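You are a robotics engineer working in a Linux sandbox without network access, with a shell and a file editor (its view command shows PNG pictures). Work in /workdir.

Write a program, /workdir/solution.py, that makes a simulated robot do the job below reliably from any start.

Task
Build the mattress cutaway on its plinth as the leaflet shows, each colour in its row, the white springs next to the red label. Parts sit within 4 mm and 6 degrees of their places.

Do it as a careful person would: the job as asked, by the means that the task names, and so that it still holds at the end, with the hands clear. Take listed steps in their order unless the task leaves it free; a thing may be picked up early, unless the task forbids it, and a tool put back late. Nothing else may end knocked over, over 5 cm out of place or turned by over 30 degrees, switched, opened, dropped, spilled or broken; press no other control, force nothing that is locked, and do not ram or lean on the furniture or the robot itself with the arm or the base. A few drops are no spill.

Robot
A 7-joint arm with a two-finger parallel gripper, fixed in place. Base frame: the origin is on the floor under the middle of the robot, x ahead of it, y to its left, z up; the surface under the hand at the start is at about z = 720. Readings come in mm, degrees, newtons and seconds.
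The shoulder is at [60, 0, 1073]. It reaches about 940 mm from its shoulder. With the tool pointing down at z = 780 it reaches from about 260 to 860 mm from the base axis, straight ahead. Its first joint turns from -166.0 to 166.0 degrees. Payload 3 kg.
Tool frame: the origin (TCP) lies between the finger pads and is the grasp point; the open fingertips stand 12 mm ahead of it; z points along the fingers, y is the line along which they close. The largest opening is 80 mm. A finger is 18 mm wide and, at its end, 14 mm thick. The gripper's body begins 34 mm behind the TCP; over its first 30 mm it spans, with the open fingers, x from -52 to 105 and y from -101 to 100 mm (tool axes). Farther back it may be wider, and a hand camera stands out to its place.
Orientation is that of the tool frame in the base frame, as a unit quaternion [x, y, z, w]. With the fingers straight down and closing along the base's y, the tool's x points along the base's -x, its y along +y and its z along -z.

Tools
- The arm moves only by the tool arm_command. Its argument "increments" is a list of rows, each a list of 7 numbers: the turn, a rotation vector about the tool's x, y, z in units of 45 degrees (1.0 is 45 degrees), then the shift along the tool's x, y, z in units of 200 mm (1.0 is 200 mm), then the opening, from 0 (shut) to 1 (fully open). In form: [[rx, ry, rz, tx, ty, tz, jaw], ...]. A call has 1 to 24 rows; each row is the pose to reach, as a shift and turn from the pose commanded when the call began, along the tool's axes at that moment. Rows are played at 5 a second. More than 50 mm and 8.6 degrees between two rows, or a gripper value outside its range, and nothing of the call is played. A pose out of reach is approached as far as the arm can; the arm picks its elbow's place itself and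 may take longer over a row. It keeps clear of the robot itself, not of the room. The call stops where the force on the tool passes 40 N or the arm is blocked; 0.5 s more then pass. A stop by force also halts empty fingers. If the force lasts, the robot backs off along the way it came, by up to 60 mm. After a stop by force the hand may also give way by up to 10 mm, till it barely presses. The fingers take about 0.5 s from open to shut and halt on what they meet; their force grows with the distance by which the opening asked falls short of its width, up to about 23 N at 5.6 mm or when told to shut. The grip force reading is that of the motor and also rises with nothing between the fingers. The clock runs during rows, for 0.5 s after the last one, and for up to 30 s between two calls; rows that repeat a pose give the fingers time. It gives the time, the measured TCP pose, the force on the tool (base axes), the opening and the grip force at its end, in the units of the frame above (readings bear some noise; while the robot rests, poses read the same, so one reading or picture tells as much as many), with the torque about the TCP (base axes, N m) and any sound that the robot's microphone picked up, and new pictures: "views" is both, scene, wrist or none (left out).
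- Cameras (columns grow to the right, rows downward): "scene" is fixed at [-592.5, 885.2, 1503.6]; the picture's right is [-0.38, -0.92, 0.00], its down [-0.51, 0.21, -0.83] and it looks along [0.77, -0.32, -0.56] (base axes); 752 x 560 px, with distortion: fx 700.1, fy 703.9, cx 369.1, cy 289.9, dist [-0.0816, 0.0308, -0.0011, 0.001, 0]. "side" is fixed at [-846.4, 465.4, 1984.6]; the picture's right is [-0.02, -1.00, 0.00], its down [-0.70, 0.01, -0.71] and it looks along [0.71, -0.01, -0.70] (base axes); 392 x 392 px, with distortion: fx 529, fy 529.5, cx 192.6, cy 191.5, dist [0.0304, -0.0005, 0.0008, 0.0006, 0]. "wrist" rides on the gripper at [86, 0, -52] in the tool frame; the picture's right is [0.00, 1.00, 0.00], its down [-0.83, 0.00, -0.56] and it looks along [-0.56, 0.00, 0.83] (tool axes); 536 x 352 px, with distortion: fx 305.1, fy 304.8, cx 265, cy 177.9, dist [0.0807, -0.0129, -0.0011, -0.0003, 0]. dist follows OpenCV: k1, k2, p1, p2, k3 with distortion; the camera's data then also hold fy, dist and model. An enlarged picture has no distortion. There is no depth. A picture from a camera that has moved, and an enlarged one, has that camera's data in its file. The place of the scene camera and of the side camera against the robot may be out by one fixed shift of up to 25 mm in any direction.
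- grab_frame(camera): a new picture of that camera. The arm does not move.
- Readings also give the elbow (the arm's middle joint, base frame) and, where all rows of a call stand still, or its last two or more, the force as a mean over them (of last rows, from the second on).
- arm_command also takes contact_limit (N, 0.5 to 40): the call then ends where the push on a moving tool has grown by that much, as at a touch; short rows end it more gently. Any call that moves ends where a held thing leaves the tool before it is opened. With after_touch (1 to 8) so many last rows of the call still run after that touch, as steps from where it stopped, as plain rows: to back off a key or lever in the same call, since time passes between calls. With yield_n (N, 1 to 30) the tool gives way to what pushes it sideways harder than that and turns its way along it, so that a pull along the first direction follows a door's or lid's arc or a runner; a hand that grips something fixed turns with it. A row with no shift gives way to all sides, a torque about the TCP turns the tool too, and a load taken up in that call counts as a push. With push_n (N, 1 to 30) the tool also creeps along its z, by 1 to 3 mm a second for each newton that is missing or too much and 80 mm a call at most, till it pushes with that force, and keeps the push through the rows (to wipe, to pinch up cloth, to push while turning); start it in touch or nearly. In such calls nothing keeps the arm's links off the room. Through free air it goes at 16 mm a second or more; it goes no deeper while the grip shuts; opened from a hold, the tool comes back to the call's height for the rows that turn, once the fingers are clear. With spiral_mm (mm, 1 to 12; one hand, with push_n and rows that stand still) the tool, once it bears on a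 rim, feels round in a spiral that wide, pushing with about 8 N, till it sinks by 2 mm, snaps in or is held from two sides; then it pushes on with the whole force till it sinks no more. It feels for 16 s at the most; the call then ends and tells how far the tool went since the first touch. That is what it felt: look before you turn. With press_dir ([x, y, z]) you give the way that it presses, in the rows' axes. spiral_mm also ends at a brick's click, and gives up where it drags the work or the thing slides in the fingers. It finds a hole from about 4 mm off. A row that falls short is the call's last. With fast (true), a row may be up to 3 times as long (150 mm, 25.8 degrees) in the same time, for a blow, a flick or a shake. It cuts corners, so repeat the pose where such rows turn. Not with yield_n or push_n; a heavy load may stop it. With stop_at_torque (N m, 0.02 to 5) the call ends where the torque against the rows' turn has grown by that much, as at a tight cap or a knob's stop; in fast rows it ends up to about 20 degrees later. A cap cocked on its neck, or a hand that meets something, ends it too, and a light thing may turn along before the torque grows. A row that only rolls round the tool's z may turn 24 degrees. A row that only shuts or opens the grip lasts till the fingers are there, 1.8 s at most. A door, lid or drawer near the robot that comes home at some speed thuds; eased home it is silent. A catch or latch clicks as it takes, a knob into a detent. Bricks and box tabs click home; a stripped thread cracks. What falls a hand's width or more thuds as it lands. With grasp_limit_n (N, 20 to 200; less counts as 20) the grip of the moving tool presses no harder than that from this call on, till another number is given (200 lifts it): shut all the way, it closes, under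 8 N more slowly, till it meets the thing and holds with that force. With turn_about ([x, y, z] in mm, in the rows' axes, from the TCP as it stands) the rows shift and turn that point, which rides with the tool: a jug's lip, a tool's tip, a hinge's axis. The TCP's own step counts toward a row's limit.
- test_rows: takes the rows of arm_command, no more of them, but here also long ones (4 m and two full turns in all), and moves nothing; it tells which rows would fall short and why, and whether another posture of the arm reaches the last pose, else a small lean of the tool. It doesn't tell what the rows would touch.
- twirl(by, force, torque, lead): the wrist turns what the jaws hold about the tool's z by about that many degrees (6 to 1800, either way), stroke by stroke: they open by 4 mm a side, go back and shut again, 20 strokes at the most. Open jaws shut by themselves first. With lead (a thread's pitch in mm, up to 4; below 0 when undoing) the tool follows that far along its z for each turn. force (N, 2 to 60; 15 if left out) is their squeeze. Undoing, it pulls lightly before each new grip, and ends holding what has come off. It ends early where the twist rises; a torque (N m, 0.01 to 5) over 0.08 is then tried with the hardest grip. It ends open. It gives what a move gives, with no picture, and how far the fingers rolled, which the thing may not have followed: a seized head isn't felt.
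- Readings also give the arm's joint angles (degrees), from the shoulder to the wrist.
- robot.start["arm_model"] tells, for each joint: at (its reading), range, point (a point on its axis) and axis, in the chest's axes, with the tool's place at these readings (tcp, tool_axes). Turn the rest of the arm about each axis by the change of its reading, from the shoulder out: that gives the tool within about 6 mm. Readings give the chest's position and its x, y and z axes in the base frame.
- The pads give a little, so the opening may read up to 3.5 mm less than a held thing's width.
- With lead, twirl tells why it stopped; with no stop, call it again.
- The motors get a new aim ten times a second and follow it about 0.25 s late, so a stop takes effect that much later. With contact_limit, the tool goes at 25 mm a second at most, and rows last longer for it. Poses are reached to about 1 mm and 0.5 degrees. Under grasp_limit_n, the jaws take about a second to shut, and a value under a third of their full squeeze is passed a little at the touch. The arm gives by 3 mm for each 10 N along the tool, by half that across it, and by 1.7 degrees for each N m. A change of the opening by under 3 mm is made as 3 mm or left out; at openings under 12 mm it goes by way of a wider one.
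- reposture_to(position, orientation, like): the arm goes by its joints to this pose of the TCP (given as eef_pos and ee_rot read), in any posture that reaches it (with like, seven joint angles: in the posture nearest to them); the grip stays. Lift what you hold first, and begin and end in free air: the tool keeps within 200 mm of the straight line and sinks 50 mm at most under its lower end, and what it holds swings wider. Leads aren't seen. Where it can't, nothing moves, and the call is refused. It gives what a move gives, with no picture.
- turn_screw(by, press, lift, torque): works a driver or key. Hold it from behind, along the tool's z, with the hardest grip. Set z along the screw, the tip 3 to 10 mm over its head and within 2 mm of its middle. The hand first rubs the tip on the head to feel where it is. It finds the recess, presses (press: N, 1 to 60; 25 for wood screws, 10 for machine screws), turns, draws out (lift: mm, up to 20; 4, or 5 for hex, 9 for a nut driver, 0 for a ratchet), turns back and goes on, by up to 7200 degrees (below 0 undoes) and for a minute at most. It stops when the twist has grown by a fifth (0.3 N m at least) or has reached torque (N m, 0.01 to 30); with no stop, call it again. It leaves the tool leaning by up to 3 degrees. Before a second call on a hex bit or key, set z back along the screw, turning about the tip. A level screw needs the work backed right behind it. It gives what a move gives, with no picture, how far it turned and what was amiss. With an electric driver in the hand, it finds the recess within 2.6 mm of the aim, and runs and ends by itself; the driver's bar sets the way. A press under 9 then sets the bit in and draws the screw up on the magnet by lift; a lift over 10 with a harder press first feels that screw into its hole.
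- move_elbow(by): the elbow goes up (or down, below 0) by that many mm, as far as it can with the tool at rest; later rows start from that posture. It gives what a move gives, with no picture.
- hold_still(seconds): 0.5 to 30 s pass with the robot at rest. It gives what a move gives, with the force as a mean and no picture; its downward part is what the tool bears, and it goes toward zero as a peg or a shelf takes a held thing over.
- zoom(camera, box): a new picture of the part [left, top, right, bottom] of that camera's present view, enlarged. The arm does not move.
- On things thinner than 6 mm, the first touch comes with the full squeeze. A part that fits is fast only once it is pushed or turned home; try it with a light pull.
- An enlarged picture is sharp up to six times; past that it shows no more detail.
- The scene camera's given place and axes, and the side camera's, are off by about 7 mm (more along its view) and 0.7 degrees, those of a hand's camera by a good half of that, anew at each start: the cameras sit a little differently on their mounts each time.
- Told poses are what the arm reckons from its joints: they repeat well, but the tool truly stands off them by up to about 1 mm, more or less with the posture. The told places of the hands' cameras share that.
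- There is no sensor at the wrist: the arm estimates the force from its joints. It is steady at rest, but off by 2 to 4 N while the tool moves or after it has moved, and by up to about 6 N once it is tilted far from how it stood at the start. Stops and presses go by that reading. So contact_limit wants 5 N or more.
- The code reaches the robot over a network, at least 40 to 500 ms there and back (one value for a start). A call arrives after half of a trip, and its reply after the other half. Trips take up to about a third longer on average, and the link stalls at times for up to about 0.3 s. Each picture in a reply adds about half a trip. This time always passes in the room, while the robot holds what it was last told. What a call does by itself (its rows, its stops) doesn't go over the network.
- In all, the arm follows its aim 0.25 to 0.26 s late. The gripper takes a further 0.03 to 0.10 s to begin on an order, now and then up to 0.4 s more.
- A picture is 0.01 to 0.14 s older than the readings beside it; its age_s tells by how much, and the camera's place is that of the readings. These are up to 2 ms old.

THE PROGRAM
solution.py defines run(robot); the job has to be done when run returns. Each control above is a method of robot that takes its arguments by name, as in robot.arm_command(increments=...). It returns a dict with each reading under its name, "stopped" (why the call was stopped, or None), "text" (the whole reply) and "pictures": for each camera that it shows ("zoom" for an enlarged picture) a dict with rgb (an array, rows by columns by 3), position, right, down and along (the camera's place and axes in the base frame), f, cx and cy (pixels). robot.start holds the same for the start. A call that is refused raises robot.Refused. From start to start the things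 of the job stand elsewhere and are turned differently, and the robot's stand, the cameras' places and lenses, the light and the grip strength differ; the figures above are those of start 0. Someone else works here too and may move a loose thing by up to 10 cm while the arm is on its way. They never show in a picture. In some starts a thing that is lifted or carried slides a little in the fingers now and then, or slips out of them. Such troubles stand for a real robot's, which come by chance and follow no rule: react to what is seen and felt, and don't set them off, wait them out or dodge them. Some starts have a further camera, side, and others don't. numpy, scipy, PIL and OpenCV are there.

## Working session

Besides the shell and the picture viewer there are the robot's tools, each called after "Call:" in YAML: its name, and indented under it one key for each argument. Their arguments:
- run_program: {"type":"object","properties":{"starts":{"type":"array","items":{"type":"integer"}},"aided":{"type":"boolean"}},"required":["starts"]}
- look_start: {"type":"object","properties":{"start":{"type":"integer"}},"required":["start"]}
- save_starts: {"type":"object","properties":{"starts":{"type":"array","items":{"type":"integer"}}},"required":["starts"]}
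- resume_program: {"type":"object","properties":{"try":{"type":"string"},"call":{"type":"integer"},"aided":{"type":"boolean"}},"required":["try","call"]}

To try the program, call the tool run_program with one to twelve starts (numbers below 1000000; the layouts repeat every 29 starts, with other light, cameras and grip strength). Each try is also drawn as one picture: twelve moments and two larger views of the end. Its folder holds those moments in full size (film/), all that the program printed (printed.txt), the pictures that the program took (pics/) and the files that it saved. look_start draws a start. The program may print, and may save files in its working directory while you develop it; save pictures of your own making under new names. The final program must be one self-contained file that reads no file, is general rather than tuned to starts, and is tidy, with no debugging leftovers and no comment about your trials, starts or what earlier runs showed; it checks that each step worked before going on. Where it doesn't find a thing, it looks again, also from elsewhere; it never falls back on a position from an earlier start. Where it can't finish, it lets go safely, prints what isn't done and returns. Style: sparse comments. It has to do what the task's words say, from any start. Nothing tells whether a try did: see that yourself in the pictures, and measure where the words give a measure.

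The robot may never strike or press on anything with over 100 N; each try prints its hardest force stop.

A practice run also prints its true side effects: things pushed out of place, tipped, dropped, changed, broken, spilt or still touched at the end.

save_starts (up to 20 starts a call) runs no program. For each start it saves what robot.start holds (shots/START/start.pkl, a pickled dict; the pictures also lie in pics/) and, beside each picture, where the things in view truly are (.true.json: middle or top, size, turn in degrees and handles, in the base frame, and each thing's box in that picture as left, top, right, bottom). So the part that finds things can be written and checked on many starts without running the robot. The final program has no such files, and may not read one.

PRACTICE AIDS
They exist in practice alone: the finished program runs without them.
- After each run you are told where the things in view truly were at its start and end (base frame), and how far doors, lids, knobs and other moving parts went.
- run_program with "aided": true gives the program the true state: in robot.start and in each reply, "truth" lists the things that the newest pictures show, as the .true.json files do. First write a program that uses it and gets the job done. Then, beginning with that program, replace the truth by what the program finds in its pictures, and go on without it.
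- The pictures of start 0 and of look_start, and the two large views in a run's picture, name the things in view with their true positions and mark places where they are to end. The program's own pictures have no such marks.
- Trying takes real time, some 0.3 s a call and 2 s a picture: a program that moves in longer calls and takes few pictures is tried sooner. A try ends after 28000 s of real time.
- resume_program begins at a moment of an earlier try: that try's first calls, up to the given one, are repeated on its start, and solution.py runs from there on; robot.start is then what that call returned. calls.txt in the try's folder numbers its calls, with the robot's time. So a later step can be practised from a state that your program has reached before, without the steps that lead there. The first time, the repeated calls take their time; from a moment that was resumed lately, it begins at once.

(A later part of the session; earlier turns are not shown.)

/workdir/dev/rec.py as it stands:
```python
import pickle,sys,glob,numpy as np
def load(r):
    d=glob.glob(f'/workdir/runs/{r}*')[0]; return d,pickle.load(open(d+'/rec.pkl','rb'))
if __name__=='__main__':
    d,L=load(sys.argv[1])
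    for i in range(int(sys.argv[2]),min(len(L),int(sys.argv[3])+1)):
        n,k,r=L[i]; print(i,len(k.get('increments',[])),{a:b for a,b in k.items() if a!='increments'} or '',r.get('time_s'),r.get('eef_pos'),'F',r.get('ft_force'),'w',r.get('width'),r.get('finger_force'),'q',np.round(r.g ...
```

```bash
cd /workdir && cat src/d_arm.py src/e_plan.py dev/wrap.py
```

```text
# ---------------------------------------------------------------- the arm

EASY_SPIN = rad(45)


class Trouble(Exception):
    """A step went wrong; the job looks again and goes on from what it sees."""


def hand_pose(p, spin, outward=0.0, sideways=0.0):
    """Fingers down at p, spun out of the arm's own plane and leaning outward and sideways."""
    az = azimuth(p)
    lean = outward * unit(az) + sideways * unit(az + np.pi / 2)
    return Pose(p, turn([lean[1], -lean[0], 0]) @ turn(UP * (az + spin)) * [-1, 1, -1])


def stance(pose):
    """The spin and the two leans of a tool pose, as hand_pose takes them."""
    az, z = azimuth(pose.p), pose.R[:, 2]
    lean = unit(heading(z)) * np.arccos(np.clip(-z[2], -1, 1))
    spin = heading(-turn([-lean[1], lean[0], 0]) @ pose.R[:, 0]) - az
    return np.array([EASY_SPIN + wrap(spin - EASY_SPIN), lean @ unit(az), lean @ unit(az + np.pi / 2)])


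def stretch(pose):
    """Distance from the shoulder to the wrist joint."""
    flange = pose([0, 0, -207]) - SHOULDER
    along = flange @ pose.R[:, 2]
    return np.hypot(along, np.sqrt(flange @ flange - along ** 2) - 88)


def effort(pose):
    """What a pose costs the arm; infinite beyond its reach or the wrist's range."""
    reach, spin = stretch(pose), abs(deg(stance(pose)[0] - EASY_SPIN))
    if not 175 < reach < 708 or spin > 142:
        return np.inf
    return 1.5 * (spin / 100) ** 4 + max(reach - 685, 0) / 8 + (max(250 - reach, 0) / 22) ** 2


def kept_out(pose, least=220.0):
    """The pose, moved away from the robot as far as the folded arm needs."""
    for _ in range(4):
        pose = pose + unit(azimuth(pose.p)) * max(least - stretch(pose), 0)
    return pose


def leg(a, b, stride=45.0):
    """A straight move that starts and ends softly, with the wrist turning the way that its range allows."""
    first, last, least = stance(a), stance(b), min(stretch(a), stretch(b), 220) - 3

    def at(t):
        return kept_out(hand_pose(a.p + (b.p - a.p) * t, *(first + (last - first) * t)), least)

    probes = [at(t) for t in np.linspace(0, 1, 9)]
    need = max(max(norm(u.p - v.p) / stride, angle_between(u.R, v.R) / rad(7.8)) for u, v in zip(probes, probes[1:]))
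    n = int(4 * np.pi * need) + 2
    return [at(t) for t in (1 - np.cos(np.pi * np.arange(1, n + 1) / n)) / 2]


class Arm:
    def __init__(self, robot):
        self.robot, self.optics = robot, Optics()
        self.read(robot.start)
        self.aim, self.jaw = self.pose, self.width

    def read(self, reply):
        self.reply, self.width = reply, reply["width"]
        self.pose = Pose(reply["eef_pos"], Rotation.from_quat(reply["ee_rot"]).as_matrix())

    def call(self, control, **arguments):
        try:
            self.read(control(**arguments))
        except self.robot.Refused as refusal:
            raise Trouble(f"a move was refused: {refusal}")

    def play(self, poses, jaws=None, **options):
        """Runs through the poses; gives why the arm stopped short, if it did."""
        jaws = np.broadcast_to(self.jaw if jaws is None else jaws, len(poses))
        for i in range(0, len(poses), 24):
            rows = [np.r_[Rotation.from_matrix(self.aim.R.T @ p.R).as_rotvec() / rad(45), self.aim.local(p.p) / 200,
                          np.clip(jaw / 80, 0, 1)].tolist() for p, jaw in zip(poses[i:i + 24], jaws[i:])]
            self.call(self.robot.arm_command, increments=rows, **options)
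            self.aim, self.jaw = poses[i + len(rows) - 1], jaws[i + len(rows) - 1]
            stopped = self.reply["stopped"]
            if stopped or norm(self.aim.p - self.pose.p) > 9 or angle_between(self.aim.R, self.pose.R) > rad(4):
                self.aim = self.pose
                return stopped or "the arm fell short"
        return None

    def move(self, *corners, jaw=None, stride=45.0):
        poses = []
        for corner in corners:
            start = poses[-1] if poses else self.aim
            if norm(corner.p - start.p) > 0.01 or angle_between(corner.R, start.R) > 1e-4:
                poses += leg(start, corner, stride)
        stopped = self.play(poses or [self.aim], jaw)
        if stopped:
            raise Trouble(stopped)

    def set_jaw(self, jaw):
        self.play([self.aim], jaw)

    def grips(self, width):
        """Whether the fingers press on something about this wide; soft foam takes a few readings to be sure of."""
        for _ in range(3):
            if not self.reply["stopped"] and self.reply["finger_force"] > 1.2 and width / 3 < self.width < width + 3:
                return True
            self.play([self.aim] * 2)
        return False

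    def raise_elbow(self):
        if self.reply["elbow"][2] < SHOULDER[2] + 120:
            self.call(self.robot.move_elbow, by=150)

    def settle(self, goal, tip=(0, 0, 0)):
        """Takes out most of what a point of the tool's frame stands beside its goal."""
        for _ in range(2):
            error = (goal(tip) - self.pose(tip)) * [1, 1, 0]
            if 0.6 < norm(error) < 8:
                self.move(self.aim + 0.65 * error)

    def feel(self, shift, stride=5.0):
        """Moves straight and slowly until the hand meets something; tells whether it did."""
        start, n = self.aim, int(norm(shift) / stride) + 1
        stopped = self.play([start + shift * k / n for k in range(1, n + 1)], contact_limit=6.0)
        if stopped and "force" not in stopped:
            raise Trouble(stopped)
        if stopped and "row's line" in stopped:
            self.aim = start + shift * (shift @ (self.pose.p - start.p)) / (shift @ shift)
        return bool(stopped)

    def view(self, held=None):
        self.play([self.aim], views="wrist")
        hand = [Thing("finger", Pose((0, s * (self.width / 2 + 18.5), -17))) for s in (1, -1)] + [held] * bool(held)
        return View(self.reply["pictures"]["wrist"], self.optics, [t.moved(self.pose * t.pose) for t in hand])


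# ---------------------------------------------------------------- planning

FAR = 20.0
SIGHT = rad(31)


def lattice(xs, ys, zs):
    return np.stack(np.meshgrid(xs, ys, zs), -1).reshape(-1, 3).astype(float)


BODY = np.vstack([
    lattice((-24, 0, 24), np.linspace(-102, 102, 15), [-34]),
    lattice((-30, 30), np.linspace(-102, 102, 11), [-68]),
    lattice((-34, 34), np.linspace(-102, 102, 9), [-104]),
    lattice((72, 89, 106), (-14, 0, 14), (-36, -54, -72)),
    lattice((-53, -36), (-20, 0, 20), (-42, -66, -90)),
    [unit(a) * r + UP * z for a in np.arange(20) * np.pi / 10 for r, z in ((85, -110), (85, -150), (60, -200), (60, -260))],
])


def fingers(opening):
    profile = np.array([(0, 12), (7, 12), (14.5, 12), (0, 4), (14.5, 4), (14.5, -5), (20, -13), (26, -22)])
    return np.array([[x, s * (opening / 2 + y), z] for x in (-9, 0, 9) for s in (1, -1) for y, z in profile])


def twins(thing):
    """The poses in which a thing looks the same."""
    spins = np.arange(0, 360, 10 if thing.kind in SPRINGS else 180)
    return [thing.pose * level(0, 0, 0, rad(a)) for a in spins]


def tipped(thing, toward, angle):
    """The pose of a resting thing once it is tipped over its foot's edge."""
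    extent = thing.half[0] if thing.kind in SPRINGS else np.abs(toward @ thing.pose.R) @ thing.half
    pivot = thing.pose.p + toward * extent - UP * thing.half[2]
    return Pose(pivot, turn(np.cross(UP, toward) * angle)) * (thing.pose + -pivot)


def crowding(room):
    return 30 / (1 + np.clip(room, 0, 12)) - 20 * np.minimum(room, 0)


class Grasp:
    """The tool's pose on a thing, and the thing's pose in the tool's frame once it is held."""

    def __init__(self, tool, hold, width, cost, finish=None):
        self.tool, self.hold, self.width, self.cost, self.finish = tool, hold, width, cost, finish
        self.opening, self.room = width, 0.0


class Planner:
    def __init__(self, scene):
        self.scene, self.shunned = scene, []

    def gaps(self, poses, points, things):
        """For each pose, the least distance of these points of its frame from the things and the wall."""
        world = np.einsum("nij,mj->nmi", np.array([p.R for p in poses]), points) + np.array([p.p for p in poses])[:, None]
        gap = np.minimum(self.scene.from_wall(world) - 12, FAR)
        for thing in things:
            skin = thing.skin()
            near = ((world > skin.min(0) - 2 * FAR) & (world < skin.max(0) + 2 * FAR)).all(-1)
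            gap[near] = np.minimum(gap[near], thing.distance(world[near]) - 8 * (thing.kind == "leaflet"))
        return np.minimum(gap, 2 * (world[..., 2] - TABLE)).min(1)

    def room(self, poses, opening, things):
        return np.minimum(self.gaps(poses, fingers(opening), things), self.gaps(poses, BODY, things) - 3)

    def strain(self, tool):
        near = [norm(tool.p - p.p) / 15 + angle_between(tool.R, p.R) / rad(25) for p in self.shunned]
        return effort(tool) + sum(8 * max(1 - d, 0) for d in near)

    def route(self, start, goal, opening, held=None):
        """Corners of the lowest clear way up from start and across to a pose above goal."""
        things, options = self.scene.others(), []
        load = np.zeros((0, 3)) if held is None else held.skin()[::3]
        points = np.vstack([fingers(opening), BODY, load])
        inward = -self.scene.bench.R[:, 1]
        for rise in np.arange(0, 300, 15):
            z = goal.p[2] + rise
            a, b = kept_out(start.at_height(max(z, start.p[2]))), kept_out(goal.at_height(z))
            if norm((goal.p - start.p)[:2]) > 120 and min(a(points)[:, 2].min(), b(points)[:, 2].min()) < TABLE + 95:
                continue
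            for bend, price in ((0, 0), (70, 45), (150, 75)):
                detour = [kept_out(p + inward * bend) for p in (a, b) if bend]
                first = [start + UP * 25] if norm((a.p - start.p)[:2]) > 5 and a.p[2] > start.p[2] + 25 else []
                options.append((rise + price, first + [a] + detour + [b]))
        best = -np.inf, None
        for _, corners in sorted(options, key=lambda o: o[0]):
            poses = corners[:1] + [p for u, v in zip(corners, corners[1:]) for p in leg(u, v, 30)]
            if max(stretch(p) for p in poses) > 714:
                continue
            away = np.array([min(norm(p.p - end.p) for end in (start, goal)) for p in poses])
            spare = (self.gaps(poses, points, things) - np.minimum(3 + away / 4, 14)).min()
            if spare >= 0:
                return corners
            best = max(best, (spare, corners), key=lambda b: b[0])
        if best[0] < -8:
            raise Trouble("no clear way")
        return best[1]

    def vantage(self, point, distance, spin, things, slant=0.0):
        """A clear pose, spun about as given, from which the wrist camera looks at a point with this slant."""
        sight, options = np.array([-np.sin(SIGHT), 0, np.cos(SIGHT)]), []
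        for change, tip, outward in lattice(np.arange(-150, 181, 30), (0, 15, 31), (0, 15, 30, -15)):
            R = hand_pose(point, spin + rad(change), rad(outward)).R @ turn([0, rad(tip), 0])
            price = 0.025 * abs(change) + 0.25 * abs(deg(np.arccos(min(-R[2] @ sight, 1)) - slant))
            for more in (0, 30, 70, 130):
                pose = Pose(point - R @ (CAMERA + sight * (distance + more)), R)
                if 210 < stretch(pose) < 705:
                    options.append((self.strain(pose) + price + more / 12, pose))
        options = sorted((o for o in options if np.isfinite(o[0])), key=lambda o: o[0])
        for i in range(0, len(options), 20):
            poses = [pose for _, pose in options[i:i + 20]]
            clear = np.flatnonzero(self.room(poses, 80, things) > 12)
            if len(clear):
                return poses[clear[0]]
        raise Trouble("no place to look from")

    def holds(self, part):
        """Ways to close the fingers on a part, whatever stands round it."""
        depth, shifts, sides = 8.0, [0], [(0, 2 * part.half[1], 0)]
        if part.kind == "rail":
            depth, shifts = 10.0, [0, 25, -25, 50, -50]
        elif part.kind in STRIPS:
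            depth, shifts = 2.0, [0, 20, -20, 40, -40, 65, -65]
        elif part.kind == "panel":
            depth, sides = -15.0, [(0, 6, 0), (np.pi / 2, 32, 8)]
        poses = twins(part)
        if part.kind != "panel":
            poses += twins(part.moved(part.pose * Pose(R=turn([np.pi, 0, 0]))))
        for twin in poses:
            for (spin, width, cost), pitch, shift in product(sides, (0, 10, -10, 20, -20, 30, -30, 40, -40, 47, -47), shifts):
                grip = level(0, 0, 0, spin) * Pose((shift, 0, part.half[2] - depth), turn([0, np.pi + rad(pitch), 0]))
                tool, hold, price = twin * grip, grip.inverse(), cost + 0.15 * abs(pitch) + 0.08 * abs(shift)
                if tool.R[2, 2] > -0.62 or abs(tool.R[2, 1]) > 0.4:
                    continue
                yield Grasp(tool, hold, width, price + 20 * abs(tool.R[2, 1]))
                if part.kind == "rail" and twin.R[2, 2] > 0.99 and stretch(tool) > 690 and abs(pitch) <= 20:
                    toward = twin.R[:, 1] * np.sign(twin.R[:, 1] @ (SHOULDER - twin.p))
                    for roll in (10, 17, 24, 30, 36):
                        finish = tipped(part.moved(twin), toward, rad(roll)) * grip
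                        span = (width + 24 * np.sin(rad(roll))) / np.cos(rad(roll))
                        yield Grasp(Pose(tool.p + toward * roll / 9, finish.R), hold, span, price + 4 + roll / 5, finish)

    def grasps(self, part, things, least=-1.0):
        """The grasps that the arm reaches and that have room among the things, best first."""
        options = []
        for grasp in self.holds(part):
            grasp.cost += self.strain(grasp.tool)
            if np.isfinite(grasp.cost):
                options.append(grasp)
        for width in {g.width for g in options}:
            group = [g for g in options if g.width == width]
            for margin in (9, 6, 4, 2.5, 1.5):
                for g, room in zip(group, np.minimum(self.room([g.tool for g in group], width + 2 * margin, things), margin)):
                    if margin == 9 or room > g.room:
                        g.opening, g.room = width + 2 * margin, room
        for g in options:
            if g.finish:
                g.room = min(g.room, self.room([g.finish], 2 * part.half[1], things)[0])
            g.cost += crowding(g.room)
        return sorted((g for g in options if g.room > least), key=lambda g: g.cost)

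    def setting(self, target, hold, opening, things):
        """The best tool pose for setting a held thing down, tipped where the fingers need the room, and its cost."""
        tips = [(unit(0), 0)]
        if target.kind in SPRINGS:
            tips += [(target.pose.R @ unit(rad(a)), tilt) for a in range(0, 360, 45) for tilt in (4, 8, 12)]
        elif target.kind in STRIPS:
            tips += [(target.pose.R[:, 1] * s, tilt) for s in (1, -1) for tilt in (14, 16, 18, 20, 23)]
        options, inverse = [], hold.inverse()
        for toward, tilt in tips:
            for twin in twins(target.moved(tipped(target, toward, rad(tilt)))):
                tool = twin * inverse
                cost = self.strain(tool) + tilt * (0.3 if target.kind in SPRINGS else 1.0)
                if np.isfinite(cost):
                    options.append((cost, tool))
        if not options:
            return None, np.inf
        costs, tools = zip(*options)
        body = target.solids[0]
        room = self.room(tools, opening, things)
        if len(tips) > 1:
            room = np.minimum(room, self.gaps(tools, hold(body.points[body.points[:, 2] >= target.half[2]][::2]), things) + 1.5)
        costs = np.where(room > 0, costs + crowding(room), np.inf)
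        return tools[costs.argmin()], costs.min()

    def free_places(self, part, things):
        """Upright poses for a part on clear bench within easy reach, best first."""
        scene = self.scene
        spots = scene.spots(TABLE + part.half[2], 14)
        radius = norm((spots - SHOULDER)[:, :2], axis=1)
        spots = spots[(radius > 320) & (radius < 760) & (scene.from_edge(spots) > 35)]
        options = []
        for yaw in rad([0] if part.kind in SPRINGS else np.arange(0, 180, 30)):
            foot = part.solids[0].points[::4] @ turn(UP * yaw).T * [1, 1, 0]
            rim = (spots * [1, 1, 0] + UP * (TABLE + 8))[:, None] + foot
            gap = np.min([t.distance(rim).min(1) for t in things] + [scene.from_wall(rim).min(1), scene.from_edge(rim).min(1) + 30], 0)
            costs = 300 / np.clip(gap, 1, 70) + norm((spots - part.pose.p)[:, :2], axis=1) / 150
            options += [(c, level(*p, yaw)) for c, p, g in zip(costs, spots, gap) if g > 8]
        return [part.moved(pose) for _, pose in sorted(options, key=lambda o: o[0])]


# ---- dev recorder
import pickle as _pk, time as _tm, traceback as _tb
np.set_printoptions(precision=1, suppress=True, linewidth=200)
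_LOG, _OUT = [], []
def _say(*a):
    _OUT.append(' '.join(str(x) for x in a))
def _strip(r):
    r = dict(r); r['pictures'] = {k: {a: b for a, b in v.items() if a != 'rgb'} for k, v in r.get('pictures', {}).items()}
    return r
class _Rec:
    def __init__(s, r):
        s._r = r; s.start = r.start; s.Refused = r.Refused; s.truth = r.start.get('truth'); s.t = 0; _LOG.append(('start', {}, _strip(r.start)))
    def __getattr__(s, n):
        def call(**k):
            r = getattr(s._r, n)(**k); _LOG.append((n, k, _strip(r))); s.t = r.get('time_s', s.t)
            if r.get('pictures'): s.truth = r.get('truth')
            if r.get('stopped') and 'as was asked' not in r['stopped']: _say('  STOP call', len(_LOG) - 1, r['stopped'])
            if 'ound' in r.get('text', '') or 'thud' in r.get('text', ''): _say('  SOUND call', len(_LOG) - 1, [l for l in r['text'].split('\n') if 'ound' in l or 'thud' in l])
            return r
        return call
_NAME = dict(rail='rail', panel='panel', plinth='plinth', green='spring', blue='spring', white='spring', teal='strip', cream='strip', pink='strip')
def _true(job, kind, p):
    L = [t for t in job.arm.robot.truth or [] if _NAME[kind] in t['name']]
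    if not L: return None
    t = min(L, key=lambda t: norm(np.array(t['centre'][:2]) - p[:2]))
    return np.array([*t['centre'][:2], np.mean(t['foot_top_z'])]) - UP * 11 * (kind == 'panel'), rad(t['yaw'] + 90 * (kind == 'rail')), t['tilt']
def _off(pose, frame, kind, t):
    if t is None: return '?'
    return '%s y%.1f t%d' % ((t[0] - pose.p) @ frame.R, 0 if kind in SPRINGS else deg(wrap(t[1] - pose.yaw, np.pi)), t[2])
def _hook(cls, name, after, before=None):
    f = getattr(cls, name)
    def g(self, *a, **k):
        pre = before(self, *a, **k) if before else None
        r = f(self, *a, **k); after(self, pre, r, *a, **k); return r
    setattr(cls, name, g)
def _surveyed(j, pre, r):
    s = j.scene; pl = s.plinth.pose
    j.true_plinth = _true(j, 'plinth', pl.p)
    _say('survey c%d' % len(_LOG), 'parts', len(s.parts), 'mount', j.arm.optics.mount * [1, 1, 1, 57, 57, 57, 100], 'plinth', _off(pl, pl, 'plinth', j.true_plinth), 'bench', s.bench_half, 'agree %.2f' % j.agreement, 'gain', j.arm.optics.gain * 10)
def _picked(j, pre, r, part, *a, **k):
    _say('pick c%d t%d' % (len(_LOG) - 1, j.arm.robot.t), part.kind, 'err', _off(part.pose, part.pose, part.kind, _true(j, part.kind, part.pose.p)), 'w', j.arm.width, j.arm.reply['finger_force'], 'st', np.round(deg(stance(j.arm.pose))), 'str %d el %d' % (stretch(j.arm.pose), j.arm.reply['elbow'][2]))
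def _seat(j, tool, target):
    h = j.arm.pose * j.scene.held.pose; t = _true(j, target.kind, h.p); pl = j.scene.plinth.pose
    j.slide = '?' if t is None else '%s t%d' % (np.round((t[0] - h.p) @ j.arm.pose.R), t[2] - round(deg(np.arccos(min(1, h.R[2, 2])))))
def _seated(j, pre, r, tool, target):
    _say('  put c%d' % (len(_LOG) - 1), target.kind, 'aside' if target.pose.p[2] < 775 else '', 'inhand', j.slide, 'gap', [float(g) for g in j.gap], 'tip', np.round(deg(j.tool.R[:, 2] @ j.scene.plinth.pose.R)[:2]))
def _report(j, i):
    pl = j.scene.plinth.pose; want = j.place(i).pose; kind = PLACES[i][0]; t = _true(j, kind, want.p); tp = j.true_plinth = _true(j, 'plinth', pl.p) or j.true_plinth
    if tp is None: return '?'
    return _off(level(*tp[0][:2], pl.p[2], pl.yaw + wrap(tp[1] - pl.yaw, np.pi)) * pl.inverse() * want, pl, kind, t)
def _inspected(j, pre, r):
    i = max(pre); lost = [k for k in pre if k not in j.placed]
    _say('    insp c%d' % (len(_LOG) - 1), i, 'seen', (j.placed[i].pose.p - j.place(i).pose.p)[:2] @ j.scene.plinth.pose.R[:2, :2] if i in j.placed else '-', 'TRUE', _report(j, i), ('UNPLACED %s' % lost) if lost else '')
def _nudged(j, pre, r, i): _say('    NUDGE c%d' % (len(_LOG) - 1), i, pre, r)
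def _searched(j, pre, r, views): _say('  SEARCH c%d' % (len(_LOG) - 1), 'lacks', [k for k in STOCK if j.scene.lacks(k)], 'new', [(p.kind, np.round(p.pose.p), round(deg(np.arccos(min(1, abs(p.pose.R[2, 2]))))), _off(p.pose, Pose(), p.kind, _true(j, p.kind, p.pose.p))) for p in j.scene.parts if p not in pre])
_hook(Job, 'survey', _surveyed); _hook(Job, 'pick', _picked); _hook(Job, 'seat', _seated, _seat); _hook(Job, 'inspect', _inspected, lambda j: list(j.placed))
_hook(Job, 'nudge', _nudged, lambda j, i: (j.offset(i)[0][:2], round(deg(j.offset(i)[1]), 1), _report(j, i))); _hook(Job, 'search', _searched, lambda j, v: list(j.scene.parts))
def _followed(s, pre, r, parts, views):
    for p, at in pre.items():
        if p not in s.parts or norm(p.pose.p - at) > 6: _say('  FOLLOW c%d' % (len(_LOG) - 1), p.kind, np.round(at), '->', np.round(p.pose.p) if p in s.parts else 'gone')
    for p in s.parts:
        if p not in pre: _say('  FOLLOW c%d' % (len(_LOG) - 1), 'new', p.kind, np.round(p.pose.p))
_hook(Scene, 'follow', _followed, lambda s, parts, views: {p: p.pose.p for p in s.parts})
_init = Trouble.__init__
def _trouble(self, *a):
    _say('  TROUBLE c%d' % (len(_LOG) - 1), *a); _init(self, *a)
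_print = print
def print(*a):
    if not str(a[0]).startswith('Trying'): _print(*a)
Trouble.__init__ = _trouble
_run = run
def run(robot):
    rec, t0 = _Rec(robot), _tm.process_time()
    try:
        _run(rec)
    except Exception:
        _say(_tb.format_exc()); print(_tb.format_exc()[-120:])
    finally:
        if type(robot).__name__ != 'Replay':
            if rec.truth is not None:
                for cam in robot.start['pictures']: rec.grab_frame(camera=cam)
            _pk.dump(_LOG, open('rec.pkl', 'wb')); open('dev.txt', 'w').write('\n'.join(_OUT) + '\n')
        print('calls', len(_LOG), 'robot s %d' % rec.t, 'cpu %d' % (_tm.process_time() - t0))
```

View /workdir/start0/pics/000_scene.png

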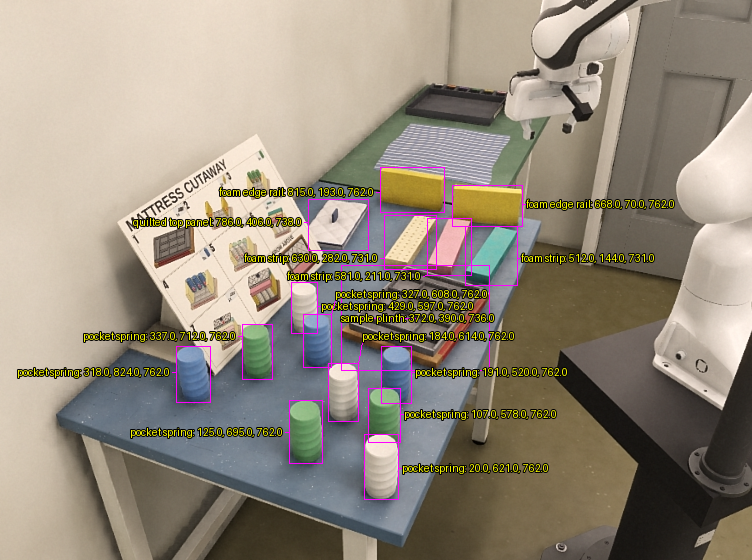

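```bash
cd /workdir && ls runs | tail -30; cat runs/016_start105/dev.txt | head -70; cat dev/rp.py
```

```text
012_start1
012_start16
012_start2
012_start3
013_start1
013_start13
013_start24
013_start25
013_start26
013_start28
013_start3
013_start8
014_start1
014_start13
014_start3
014_start32
015_start1
016_start100
016_start101
016_start102
016_start103
016_start104
016_start105
016_start106
016_start107
016_start108
016_start109
016_start110
016_start117
017_start103
survey c31 parts 15 mount [ 3.  -1.4 -1.5  0.3 -0.4 -0.3  0.3] plinth [0.3 0.9 8. ] y-0.0 t0 bench [482.4 300. ] agree 0.76 gain [ 9.4 10.  10.8]
pick c35 t85 rail err [ 0.4 -0.7  0. ] y0.2 t0 w 11.3 29.1 st [89.  0.  0.] str 564 el 1263
  TROUBLE c59 the rail part does not go down
  put c66 rail aside inhand [-2.  0.  4.] t1 gap [4.0] tip [0. 0.]
pick c75 t158 rail err [ 0.3 -0.7  0. ] y0.5 t0 w 11.3 29.5 st [70.  0.  0.] str 404 el 1332
  TROUBLE c98 the rail part does not go down
  put c104 rail aside inhand [1. 0. 1.] t1 gap [1.5] tip [0. 0.]
pick c111 t230 rail err [ 0.5 -1.2  0. ] y-0.2 t0 w 11.3 28.6 st [37.  0. -0.] str 631 el 1212
  put c125 rail  inhand [-1. -1. -0.] t0 gap [7.3, 8.9, -0.4] tip [0. 0.]
    insp c129 0 seen [ 0.8 -1.9] TRUE [-0.5  1.   0. ] y-0.0 t0 
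pick c136 t284 rail err [ 0.7 -0.3  0. ] y-0.1 t0 w 11.3 28.8 st [51. 19. 23.] str 701 el 1088
  put c141 rail  inhand [1. 1. 0.] t0 gap [1.2] tip [0. 0.]
    insp c145 1 seen [-1.7 -0.5] TRUE [-0.5 -0.7  0. ] y-1.0 t0 
pick c151 t322 green err [1.5 0.1 0. ] y0.0 t0 w 45.6 28.8 st [41.  0. -0.] str 543 el 1275
  put c157 green  inhand [ 1. -0.  0.] t1 gap [0.4] tip [0. 0.]
    insp c161 2 seen [ 0.1 -1.9] TRUE [1.7 1.2 0. ] y0.0 t0 
pick c167 t361 green err [0.1 1.1 0. ] y0.0 t0 w 45.6 28.8 st [12. -0. -0.] str 668 el 1172
  put c173 green  inhand [-1. -0.  0.] t1 gap [-0.0] tip [0. 0.]
    insp c177 3 seen [-2.  -1.5] TRUE [-0.3 -0.1  0. ] y0.0 t0 
pick c184 t403 green err [-0.4  0.4  0. ] y0.0 t0 w 45.4 28.8 st [21.  9.  3.] str 684 el 1142
  put c191 green  inhand [-1. -0.  0.] t0 gap [-0.2] tip [-0. -0.]
    insp c195 4 seen [-1.1 -1.5] TRUE [-0.1  1.4  0. ] y0.0 t0 
pick c200 t438 blue err [1.2 0.5 0. ] y0.0 t0 w 45.1 29.2 st [45. -0.  0.] str 505 el 1290
  put c205 blue  inhand [0. 1. 0.] t1 gap [0.0] tip [ 8. -8.]
    insp c209 5 seen [ 2.2 -3.1] TRUE [ 1.8 -0.1  0. ] y0.0 t0 
pick c214 t471 blue err [0.7 1.3 0. ] y0.0 t0 w 45.6 29.2 st [44.  0. -0.] str 568 el 1251
  put c220 blue  inhand [ 0. -1. -1.] t1 gap [0.2] tip [-8. -8.]
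    insp c224 6 seen [-0.7  0.1] TRUE [-0.2  1.7  0. ] y0.0 t0 
pick c232 t512 blue err [-0.1  1.1  0. ] y0.0 t0 w 45.6 29.4 st [-17.  29.  -9.] str 695 el 1095
  put c239 blue aside inhand [-3.  0. -0.] t0 gap [-0.3] tip [-0.  0.]
pick c246 t544 blue err [0.8 0.6 0. ] y0.0 t0 w 45.6 29.0 st [48.  0.  0.] str 516 el 1256
  put c250 blue  inhand [ 0. -1.  0.] t1 gap [0.2] tip [-3. -3.]
    insp c257 7 seen [1.  0.3] TRUE [0.  3.2 0. ] y0.0 t0 UNPLACED [5]
pick c264 t588 blue err [-1.3 -0.4  0. ] y0.0 t0 w 45.6 29.1 st [81. -0. -0.] str 559 el 1233
  put c270 blue  inhand [ 0.  0. -0.] t0 gap [-0.2] tip [ -0. -12.]
    insp c274 7 seen [ 0.7 -0.1] TRUE [0.  3.2 0. ] y0.0 t0 
pick c281 t623 white err [1.1 0.1 0. ] y0.0 t0 w 45.6 29.2 st [47.  0. -0.] str 633 el 1159
  put c285 white  inhand [1. 1. 0.] t0 gap [0.1] tip [ 8. -8.]
    insp c289 8 seen [ 0.3 -2.5] TRUE [-0.6  0.4  0. ] y0.0 t0 
pick c294 t658 white err [0.7 0.5 0. ] y0.0 t0 w 45.6 28.7 st [49. -0. -0.] str 613 el 1154
  put c298 white  inhand [ 0. -1. -0.] t0 gap [-0.3] tip [-8. -8.]
    insp c302 9 seen [0.2 0.7] TRUE [-0.7  1.6  0. ] y0.0 t0 
pick c307 t691 white err [0.4 1.4 0. ] y0.0 t0 w 45.4 28.5 st [-4.  0. -0.] str 651 el 1131
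  put c312 white  inhand [-1. -2. -1.] t1 gap [-0.5] tip [-0. -4.]
    insp c316 10 seen [ 0.3 -1.3] TRUE [-1.5  0.2  0. ] y0.0 t0 
  STOP call 321 stopped in row 1: the held thing left the tool; the commanded pose is now the measured one
pick c322 t725 teal err [ 1.1 -1.7  0. ] y0.1 t0 w 40.7 2.1 st [115.   0.  -0.] str 367 el 1192
  put c328 teal  inhand [-1. -1. -0.] t1 gap [-1.2] tip [0. 0.]
    NUDGE c341 11 (array([-1.3, -2.4]), np.float64(0.3), '[-0.4  0.4  0. ] y-1.0 t0') True
    insp c341 11 seen [-1.3 -0. ] TRUE [-0.4  0.4  0. ] y-1.0 t0 
    insp c346 11 seen [-1.5 -1.4] TRUE [-1.   1.7  0. ] y-1.0 t0 
pick c351 t786 cream err [-0.7 -2.2  0. ] y-0.2 t0 w 39.5 15.5 st [104.   0.   0.] str 533 el 1149
  STOP call 352 stopped in row 1: the held thing left the tool; the commanded pose is now the measured one
  TROUBLE c352 stopped in row 1: the held thing left the tool; the commanded pose is now the measured one
  put c359 cream  inhand [-0.  1.  2.] t0 gap [-0.4] tip [  0. -16.]
    insp c365 12 seen [-0.3 -2.2] TRUE [-0.  0.  0.] y-1.0 t0 
pick c370 t826 pink err [ 0.1 -1.5  0. ] y0.4 t0 w 40.5 2.2 st [106.   0.   0.] str 444 el 1291
  put c374 pink  inhand [0. 1. 0.] t0 gap [-0.3] tip [ -0. -20.]
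    insp c380 13 seen [ 0.1 -2. ] TRUE [-0.5 -0.1  0. ] y0.0 t0 
pick c386 t864 panel err [2.7 0.3 0. ] y0.5 t0 w 6.1 29.0 st [-6. 10. -1.] str 679 el 1126
  put c391 panel  inhand [-5. -0. -1.] t0 gap [-0.6] tip [-0. -0.]
    insp c397 14 seen - TRUE [-2.7  0.6  0. ] y-1.0 t0 UNPLACED [14]
pick c404 t904 panel err [2.6 1.4 0. ] y0.2 t0 w 6.1 28.6 st [48. -0.  0.] str 546 el 1297
  put c409 panel  inhand [ 2.  0. -1.] t0 gap [0.0] tip [0. 0.]
    insp c413 14 seen [ 0.6 -1.9] TRUE [3.6 0.5 0. ] y-1.0 t0 
from core import *
from rec import load
class End(BaseException): pass
class Replay:
    class Refused(Exception): pass
    def __init__(s,run,upto=None):
        s.dir,s.L=load(run); s.i=0; s.num=dict(zip([i for i,x in enumerate(s.L) if x[2]['pictures']],sorted({int(f.split('/')[-1].split('_')[0]) for f in glob.glob(s.dir+'/pics/*.png')}))); s.upto=upto or len(s.L)-1; s.start=s.reply(0); s.warned=False
    def reply(s,i):
        r=dict(s.L[i][2]); r['pictures']={k:dict(v,rgb=cv2.imread(f'{s.dir}/pics/{s.num[i]:03d}_{k}.png')[...,::-1].copy()) for k,v in r['pictures'].items()}; return r
    def arm_command(s,**k): return s.next('arm_command',k)
    def move_elbow(s,**k): return s.next('move_elbow',k)
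    def next(s,n,k):
        s.i+=1
        if s.i>s.upto: raise End
        if not s.warned and (n!=s.L[s.i][0] or len(k.get('increments',[]))!=len(s.L[s.i][1].get('increments',[]))): print('diverged at',s.i); s.warned=True
        return s.reply(s.i)
    def view(s,i,optics,held=None):
        r=s.reply(i); P=Pose(r['eef_pos'],Rotation.from_quat(r['ee_rot']).as_matrix()); hand=[Thing('finger',Pose((0,k*(r['width']/2+18.5),-17))) for k in(1,-1)]+[held]*bool(held); v=View(r['pictures']['wrist'],optics,[t.moved(P*t.pose) for t in hand]); v.tool=P; return v
    def pics(s): return [i for i,(n,k,r) in enumerate(s.L) if i and 'wrist' in r['pictures'] and 'width' in r]
def upto(run,n):
    R=Replay(run,n); j=Job(R)
    try: j.build()
    except End: pass
    return R,j
def truth_of(R,i,kind,p):
    nm=dict(green='spring',blue='spring',white='spring',teal='strip',cream='strip',pink='strip').get(kind,kind)
    t=min([t for t in R.L[i][2]['truth'] if nm in t['name']],key=lambda t:norm(np.array(t['centre'][:2])-p[:2])); return t
def marks(v,thing,others,k=3,reach=3):
    im=draw(v,[thing],k); e=Edges(v,thing,others,reach)
    for u in e.pixels: cv2.circle(im,tuple(np.round((u+.5)*k-.5).astype(int)),1,(0,255,0),-1)
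    return im
import re,os
def opened(run):
    d=glob.glob(f'/workdir/runs/{run}')[0]; R=Replay.__new__(Replay); R.dir=d; R.L=pickle.load(open(d+'/rec.pkl','rb')); R.num=dict(zip([i for i,x in enumerate(R.L) if x[2]['pictures']],sorted({int(f.split('/')[-1].split('_')[0]) for f in glob.glob(d+'/pics/*.png')})))
    R.dev=open(d+'/dev.txt').read().split('\n'); R.s=int(d.split('start')[1]); return R
def optics_of(R):
    f=R.dir+'/optics.pkl'
    if not os.path.exists(f):
        T=full(R.s%29) or full(R.s%29+29); o=Optics(); V=[R.view(i,o) for i in R.pics()[:16]]; n=sum(abs(v.tool.p[2]-1173)<6 and abs(norm((v.tool.p-SHOULDER)[:2])-560)<6 for v in V[:8])
        o.balance(V[:n],within_reach(*bench_span(View(R.reply(0)['pictures']['scene'],Optics())))); pl=Thing('plinth',T[0].pose)
        calibrate(pl,V[n:n+8]+[v for v in V[:n] if v.shows(pl.pose.p[None])[0]],T[1:]); pickle.dump((o.mount,o.gain,pl.pose.p,pl.pose.R),open(f,'wb'))
    o=Optics(); o.mount,o.gain,p,Rm=pickle.load(open(f,'rb')); return o,Thing('plinth',Pose(p,Rm))
def true_thing(R,i,kind,p):
    t=truth_of(R,i,kind,p); z=t['foot_top_z'][0]+SHAPES[kind][0].half[2]
    return Thing(kind,level(*t['centre'][:2],z,rad(t['yaw']+90*(kind=='rail'))))
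def pic_before(R,c): return max(i for i in R.pics() if i<=c)
```

```bash
cd /workdir && grep -H "slipped\|SEARCH" runs/01[2-6]*/dev.txt | cut -c1-200 | head -30; echo; grep -h "put c" runs/016*/dev.txt | grep -v aside | sed 's/.*gap //; s/ tip.*//' | awk '{ if ($0 ~ /,/) print; }' ; grep -H "FOLLOW" runs/016*/dev.txt | cut -c1-140 | head -40
```

```text
runs/016_start100/dev.txt:  SEARCH c100 lacks [] new []
runs/016_start104/dev.txt:  SEARCH c88 lacks [] new []
runs/016_start108/dev.txt:  SEARCH c247 lacks [] new []
runs/016_start109/dev.txt:  SEARCH c177 lacks [] new []
runs/016_start110/dev.txt:  SEARCH c84 lacks [] new []
runs/016_start117/dev.txt:  SEARCH c153 lacks ['cream'] new []
runs/016_start117/dev.txt:  SEARCH c236 lacks ['cream'] new [('teal', array([644., 249., 731.]), 0, '[ -5.  -10.8  22. ] y0.1 t0')]
runs/016_start117/dev.txt:  SEARCH c247 lacks ['cream'] new [('teal', array([644., 248., 731.]), 0, '[ -4.5 -10.   22. ] y0.1 t0')]
runs/016_start117/dev.txt:  SEARCH c268 lacks ['cream'] new [('teal', array([645., 250., 731.]), 0, '[ -6.4 -10.7  22. ] y0.2 t0')]
runs/016_start117/dev.txt:  SEARCH c279 lacks ['cream'] new []
runs/016_start117/dev.txt:  SEARCH c290 lacks ['cream'] new [('teal', array([645., 249., 731.]), 0, '[ -6.2 -10.4  22. ] y0.3 t0')]
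runs/016_start117/dev.txt:  SEARCH c309 lacks ['cream'] new [('teal', array([647., 251., 731.]), 0, '[ -5.7 -10.3  22. ] y-0.2 t0')]
runs/016_start117/dev.txt:  SEARCH c320 lacks ['cream'] new []
runs/016_start117/dev.txt:  SEARCH c331 lacks ['cream'] new [('teal', array([647., 251., 731.]), 0, '[ -5.8 -10.4  22. ] y-0.3 t0')]
runs/016_start117/dev.txt:  SEARCH c342 lacks ['cream'] new []
runs/016_start117/dev.txt:  SEARCH c353 lacks ['cream'] new [('teal', array([646., 251., 731.]), 0, '[ -5.5 -10.2  22. ] y-0.2 t0')]
runs/016_start117/dev.txt:  SEARCH c364 lacks ['cream'] new [('teal', array([645., 251., 731.]), 0, '[-4.  -9.8 22. ] y-0.2 t0')]

[7.3, 8.9, -0.4]
runs/016_start100/dev.txt:  FOLLOW c92 green [271. 575. 762.] -> gone
runs/016_start100/dev.txt:  FOLLOW c92 new green [250. 505. 762.]
runs/016_start104/dev.txt:  FOLLOW c80 green [188. 633. 762.] -> gone
runs/016_start104/dev.txt:  FOLLOW c80 new green [251. 674. 762.]
runs/016_start108/dev.txt:  FOLLOW c239 cream [625. 203. 731.] -> gone
runs/016_start108/dev.txt:  FOLLOW c239 new cream [677. 157. 731.]
runs/016_start109/dev.txt:  FOLLOW c169 white [345. 593. 762.] -> gone
runs/016_start109/dev.txt:  FOLLOW c169 new white [331. 688. 762.]
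runs/016_start110/dev.txt:  FOLLOW c76 green [263. 648. 762.] -> gone
runs/016_start110/dev.txt:  FOLLOW c76 new green [193. 633. 762.]
runs/016_start110/dev.txt:  FOLLOW c225 cream [623. 194. 731.] -> [624. 188. 731.]
runs/016_start117/dev.txt:  FOLLOW c31 new pink [542. 161. 731.]
runs/016_start117/dev.txt:  FOLLOW c62 new blue [233. 528. 762.]
runs/016_start117/dev.txt:  FOLLOW c146 blue [234. 528. 762.] -> gone
runs/016_start117/dev.txt:  FOLLOW c146 new blue [248. 613. 762.]
runs/016_start117/dev.txt:  FOLLOW c236 new teal [644. 249. 731.]
runs/016_start117/dev.txt:  FOLLOW c247 new teal [644. 248. 731.]
runs/016_start117/dev.txt:  FOLLOW c250 teal [644. 248. 731.] -> [631. 243. 731.]
runs/016_start117/dev.txt:  FOLLOW c268 new teal [645. 250. 731.]
runs/016_start117/dev.txt:  FOLLOW c271 teal [645. 250. 731.] -> gone
runs/016_start117/dev.txt:  FOLLOW c271 new teal [631. 244. 731.]
runs/016_start117/dev.txt:  FOLLOW c290 new teal [645. 249. 731.]
runs/016_start117/dev.txt:  FOLLOW c293 teal [645. 249. 731.] -> [631. 244. 731.]
runs/016_start117/dev.txt:  FOLLOW c309 new teal [647. 251. 731.]
runs/016_start117/dev.txt:  FOLLOW c312 teal [647. 251. 731.] -> gone
runs/016_start117/dev.txt:  FOLLOW c312 new teal [631. 244. 731.]
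runs/016_start117/dev.txt:  FOLLOW c331 new teal [647. 251. 731.]
runs/016_start117/dev.txt:  FOLLOW c334 teal [647. 251. 731.] -> gone
runs/016_start117/dev.txt:  FOLLOW c334 new teal [631. 244. 731.]
runs/016_start117/dev.txt:  FOLLOW c353 new teal [646. 251. 731.]
runs/016_start117/dev.txt:  FOLLOW c364 new teal [645. 251. 731.]
```

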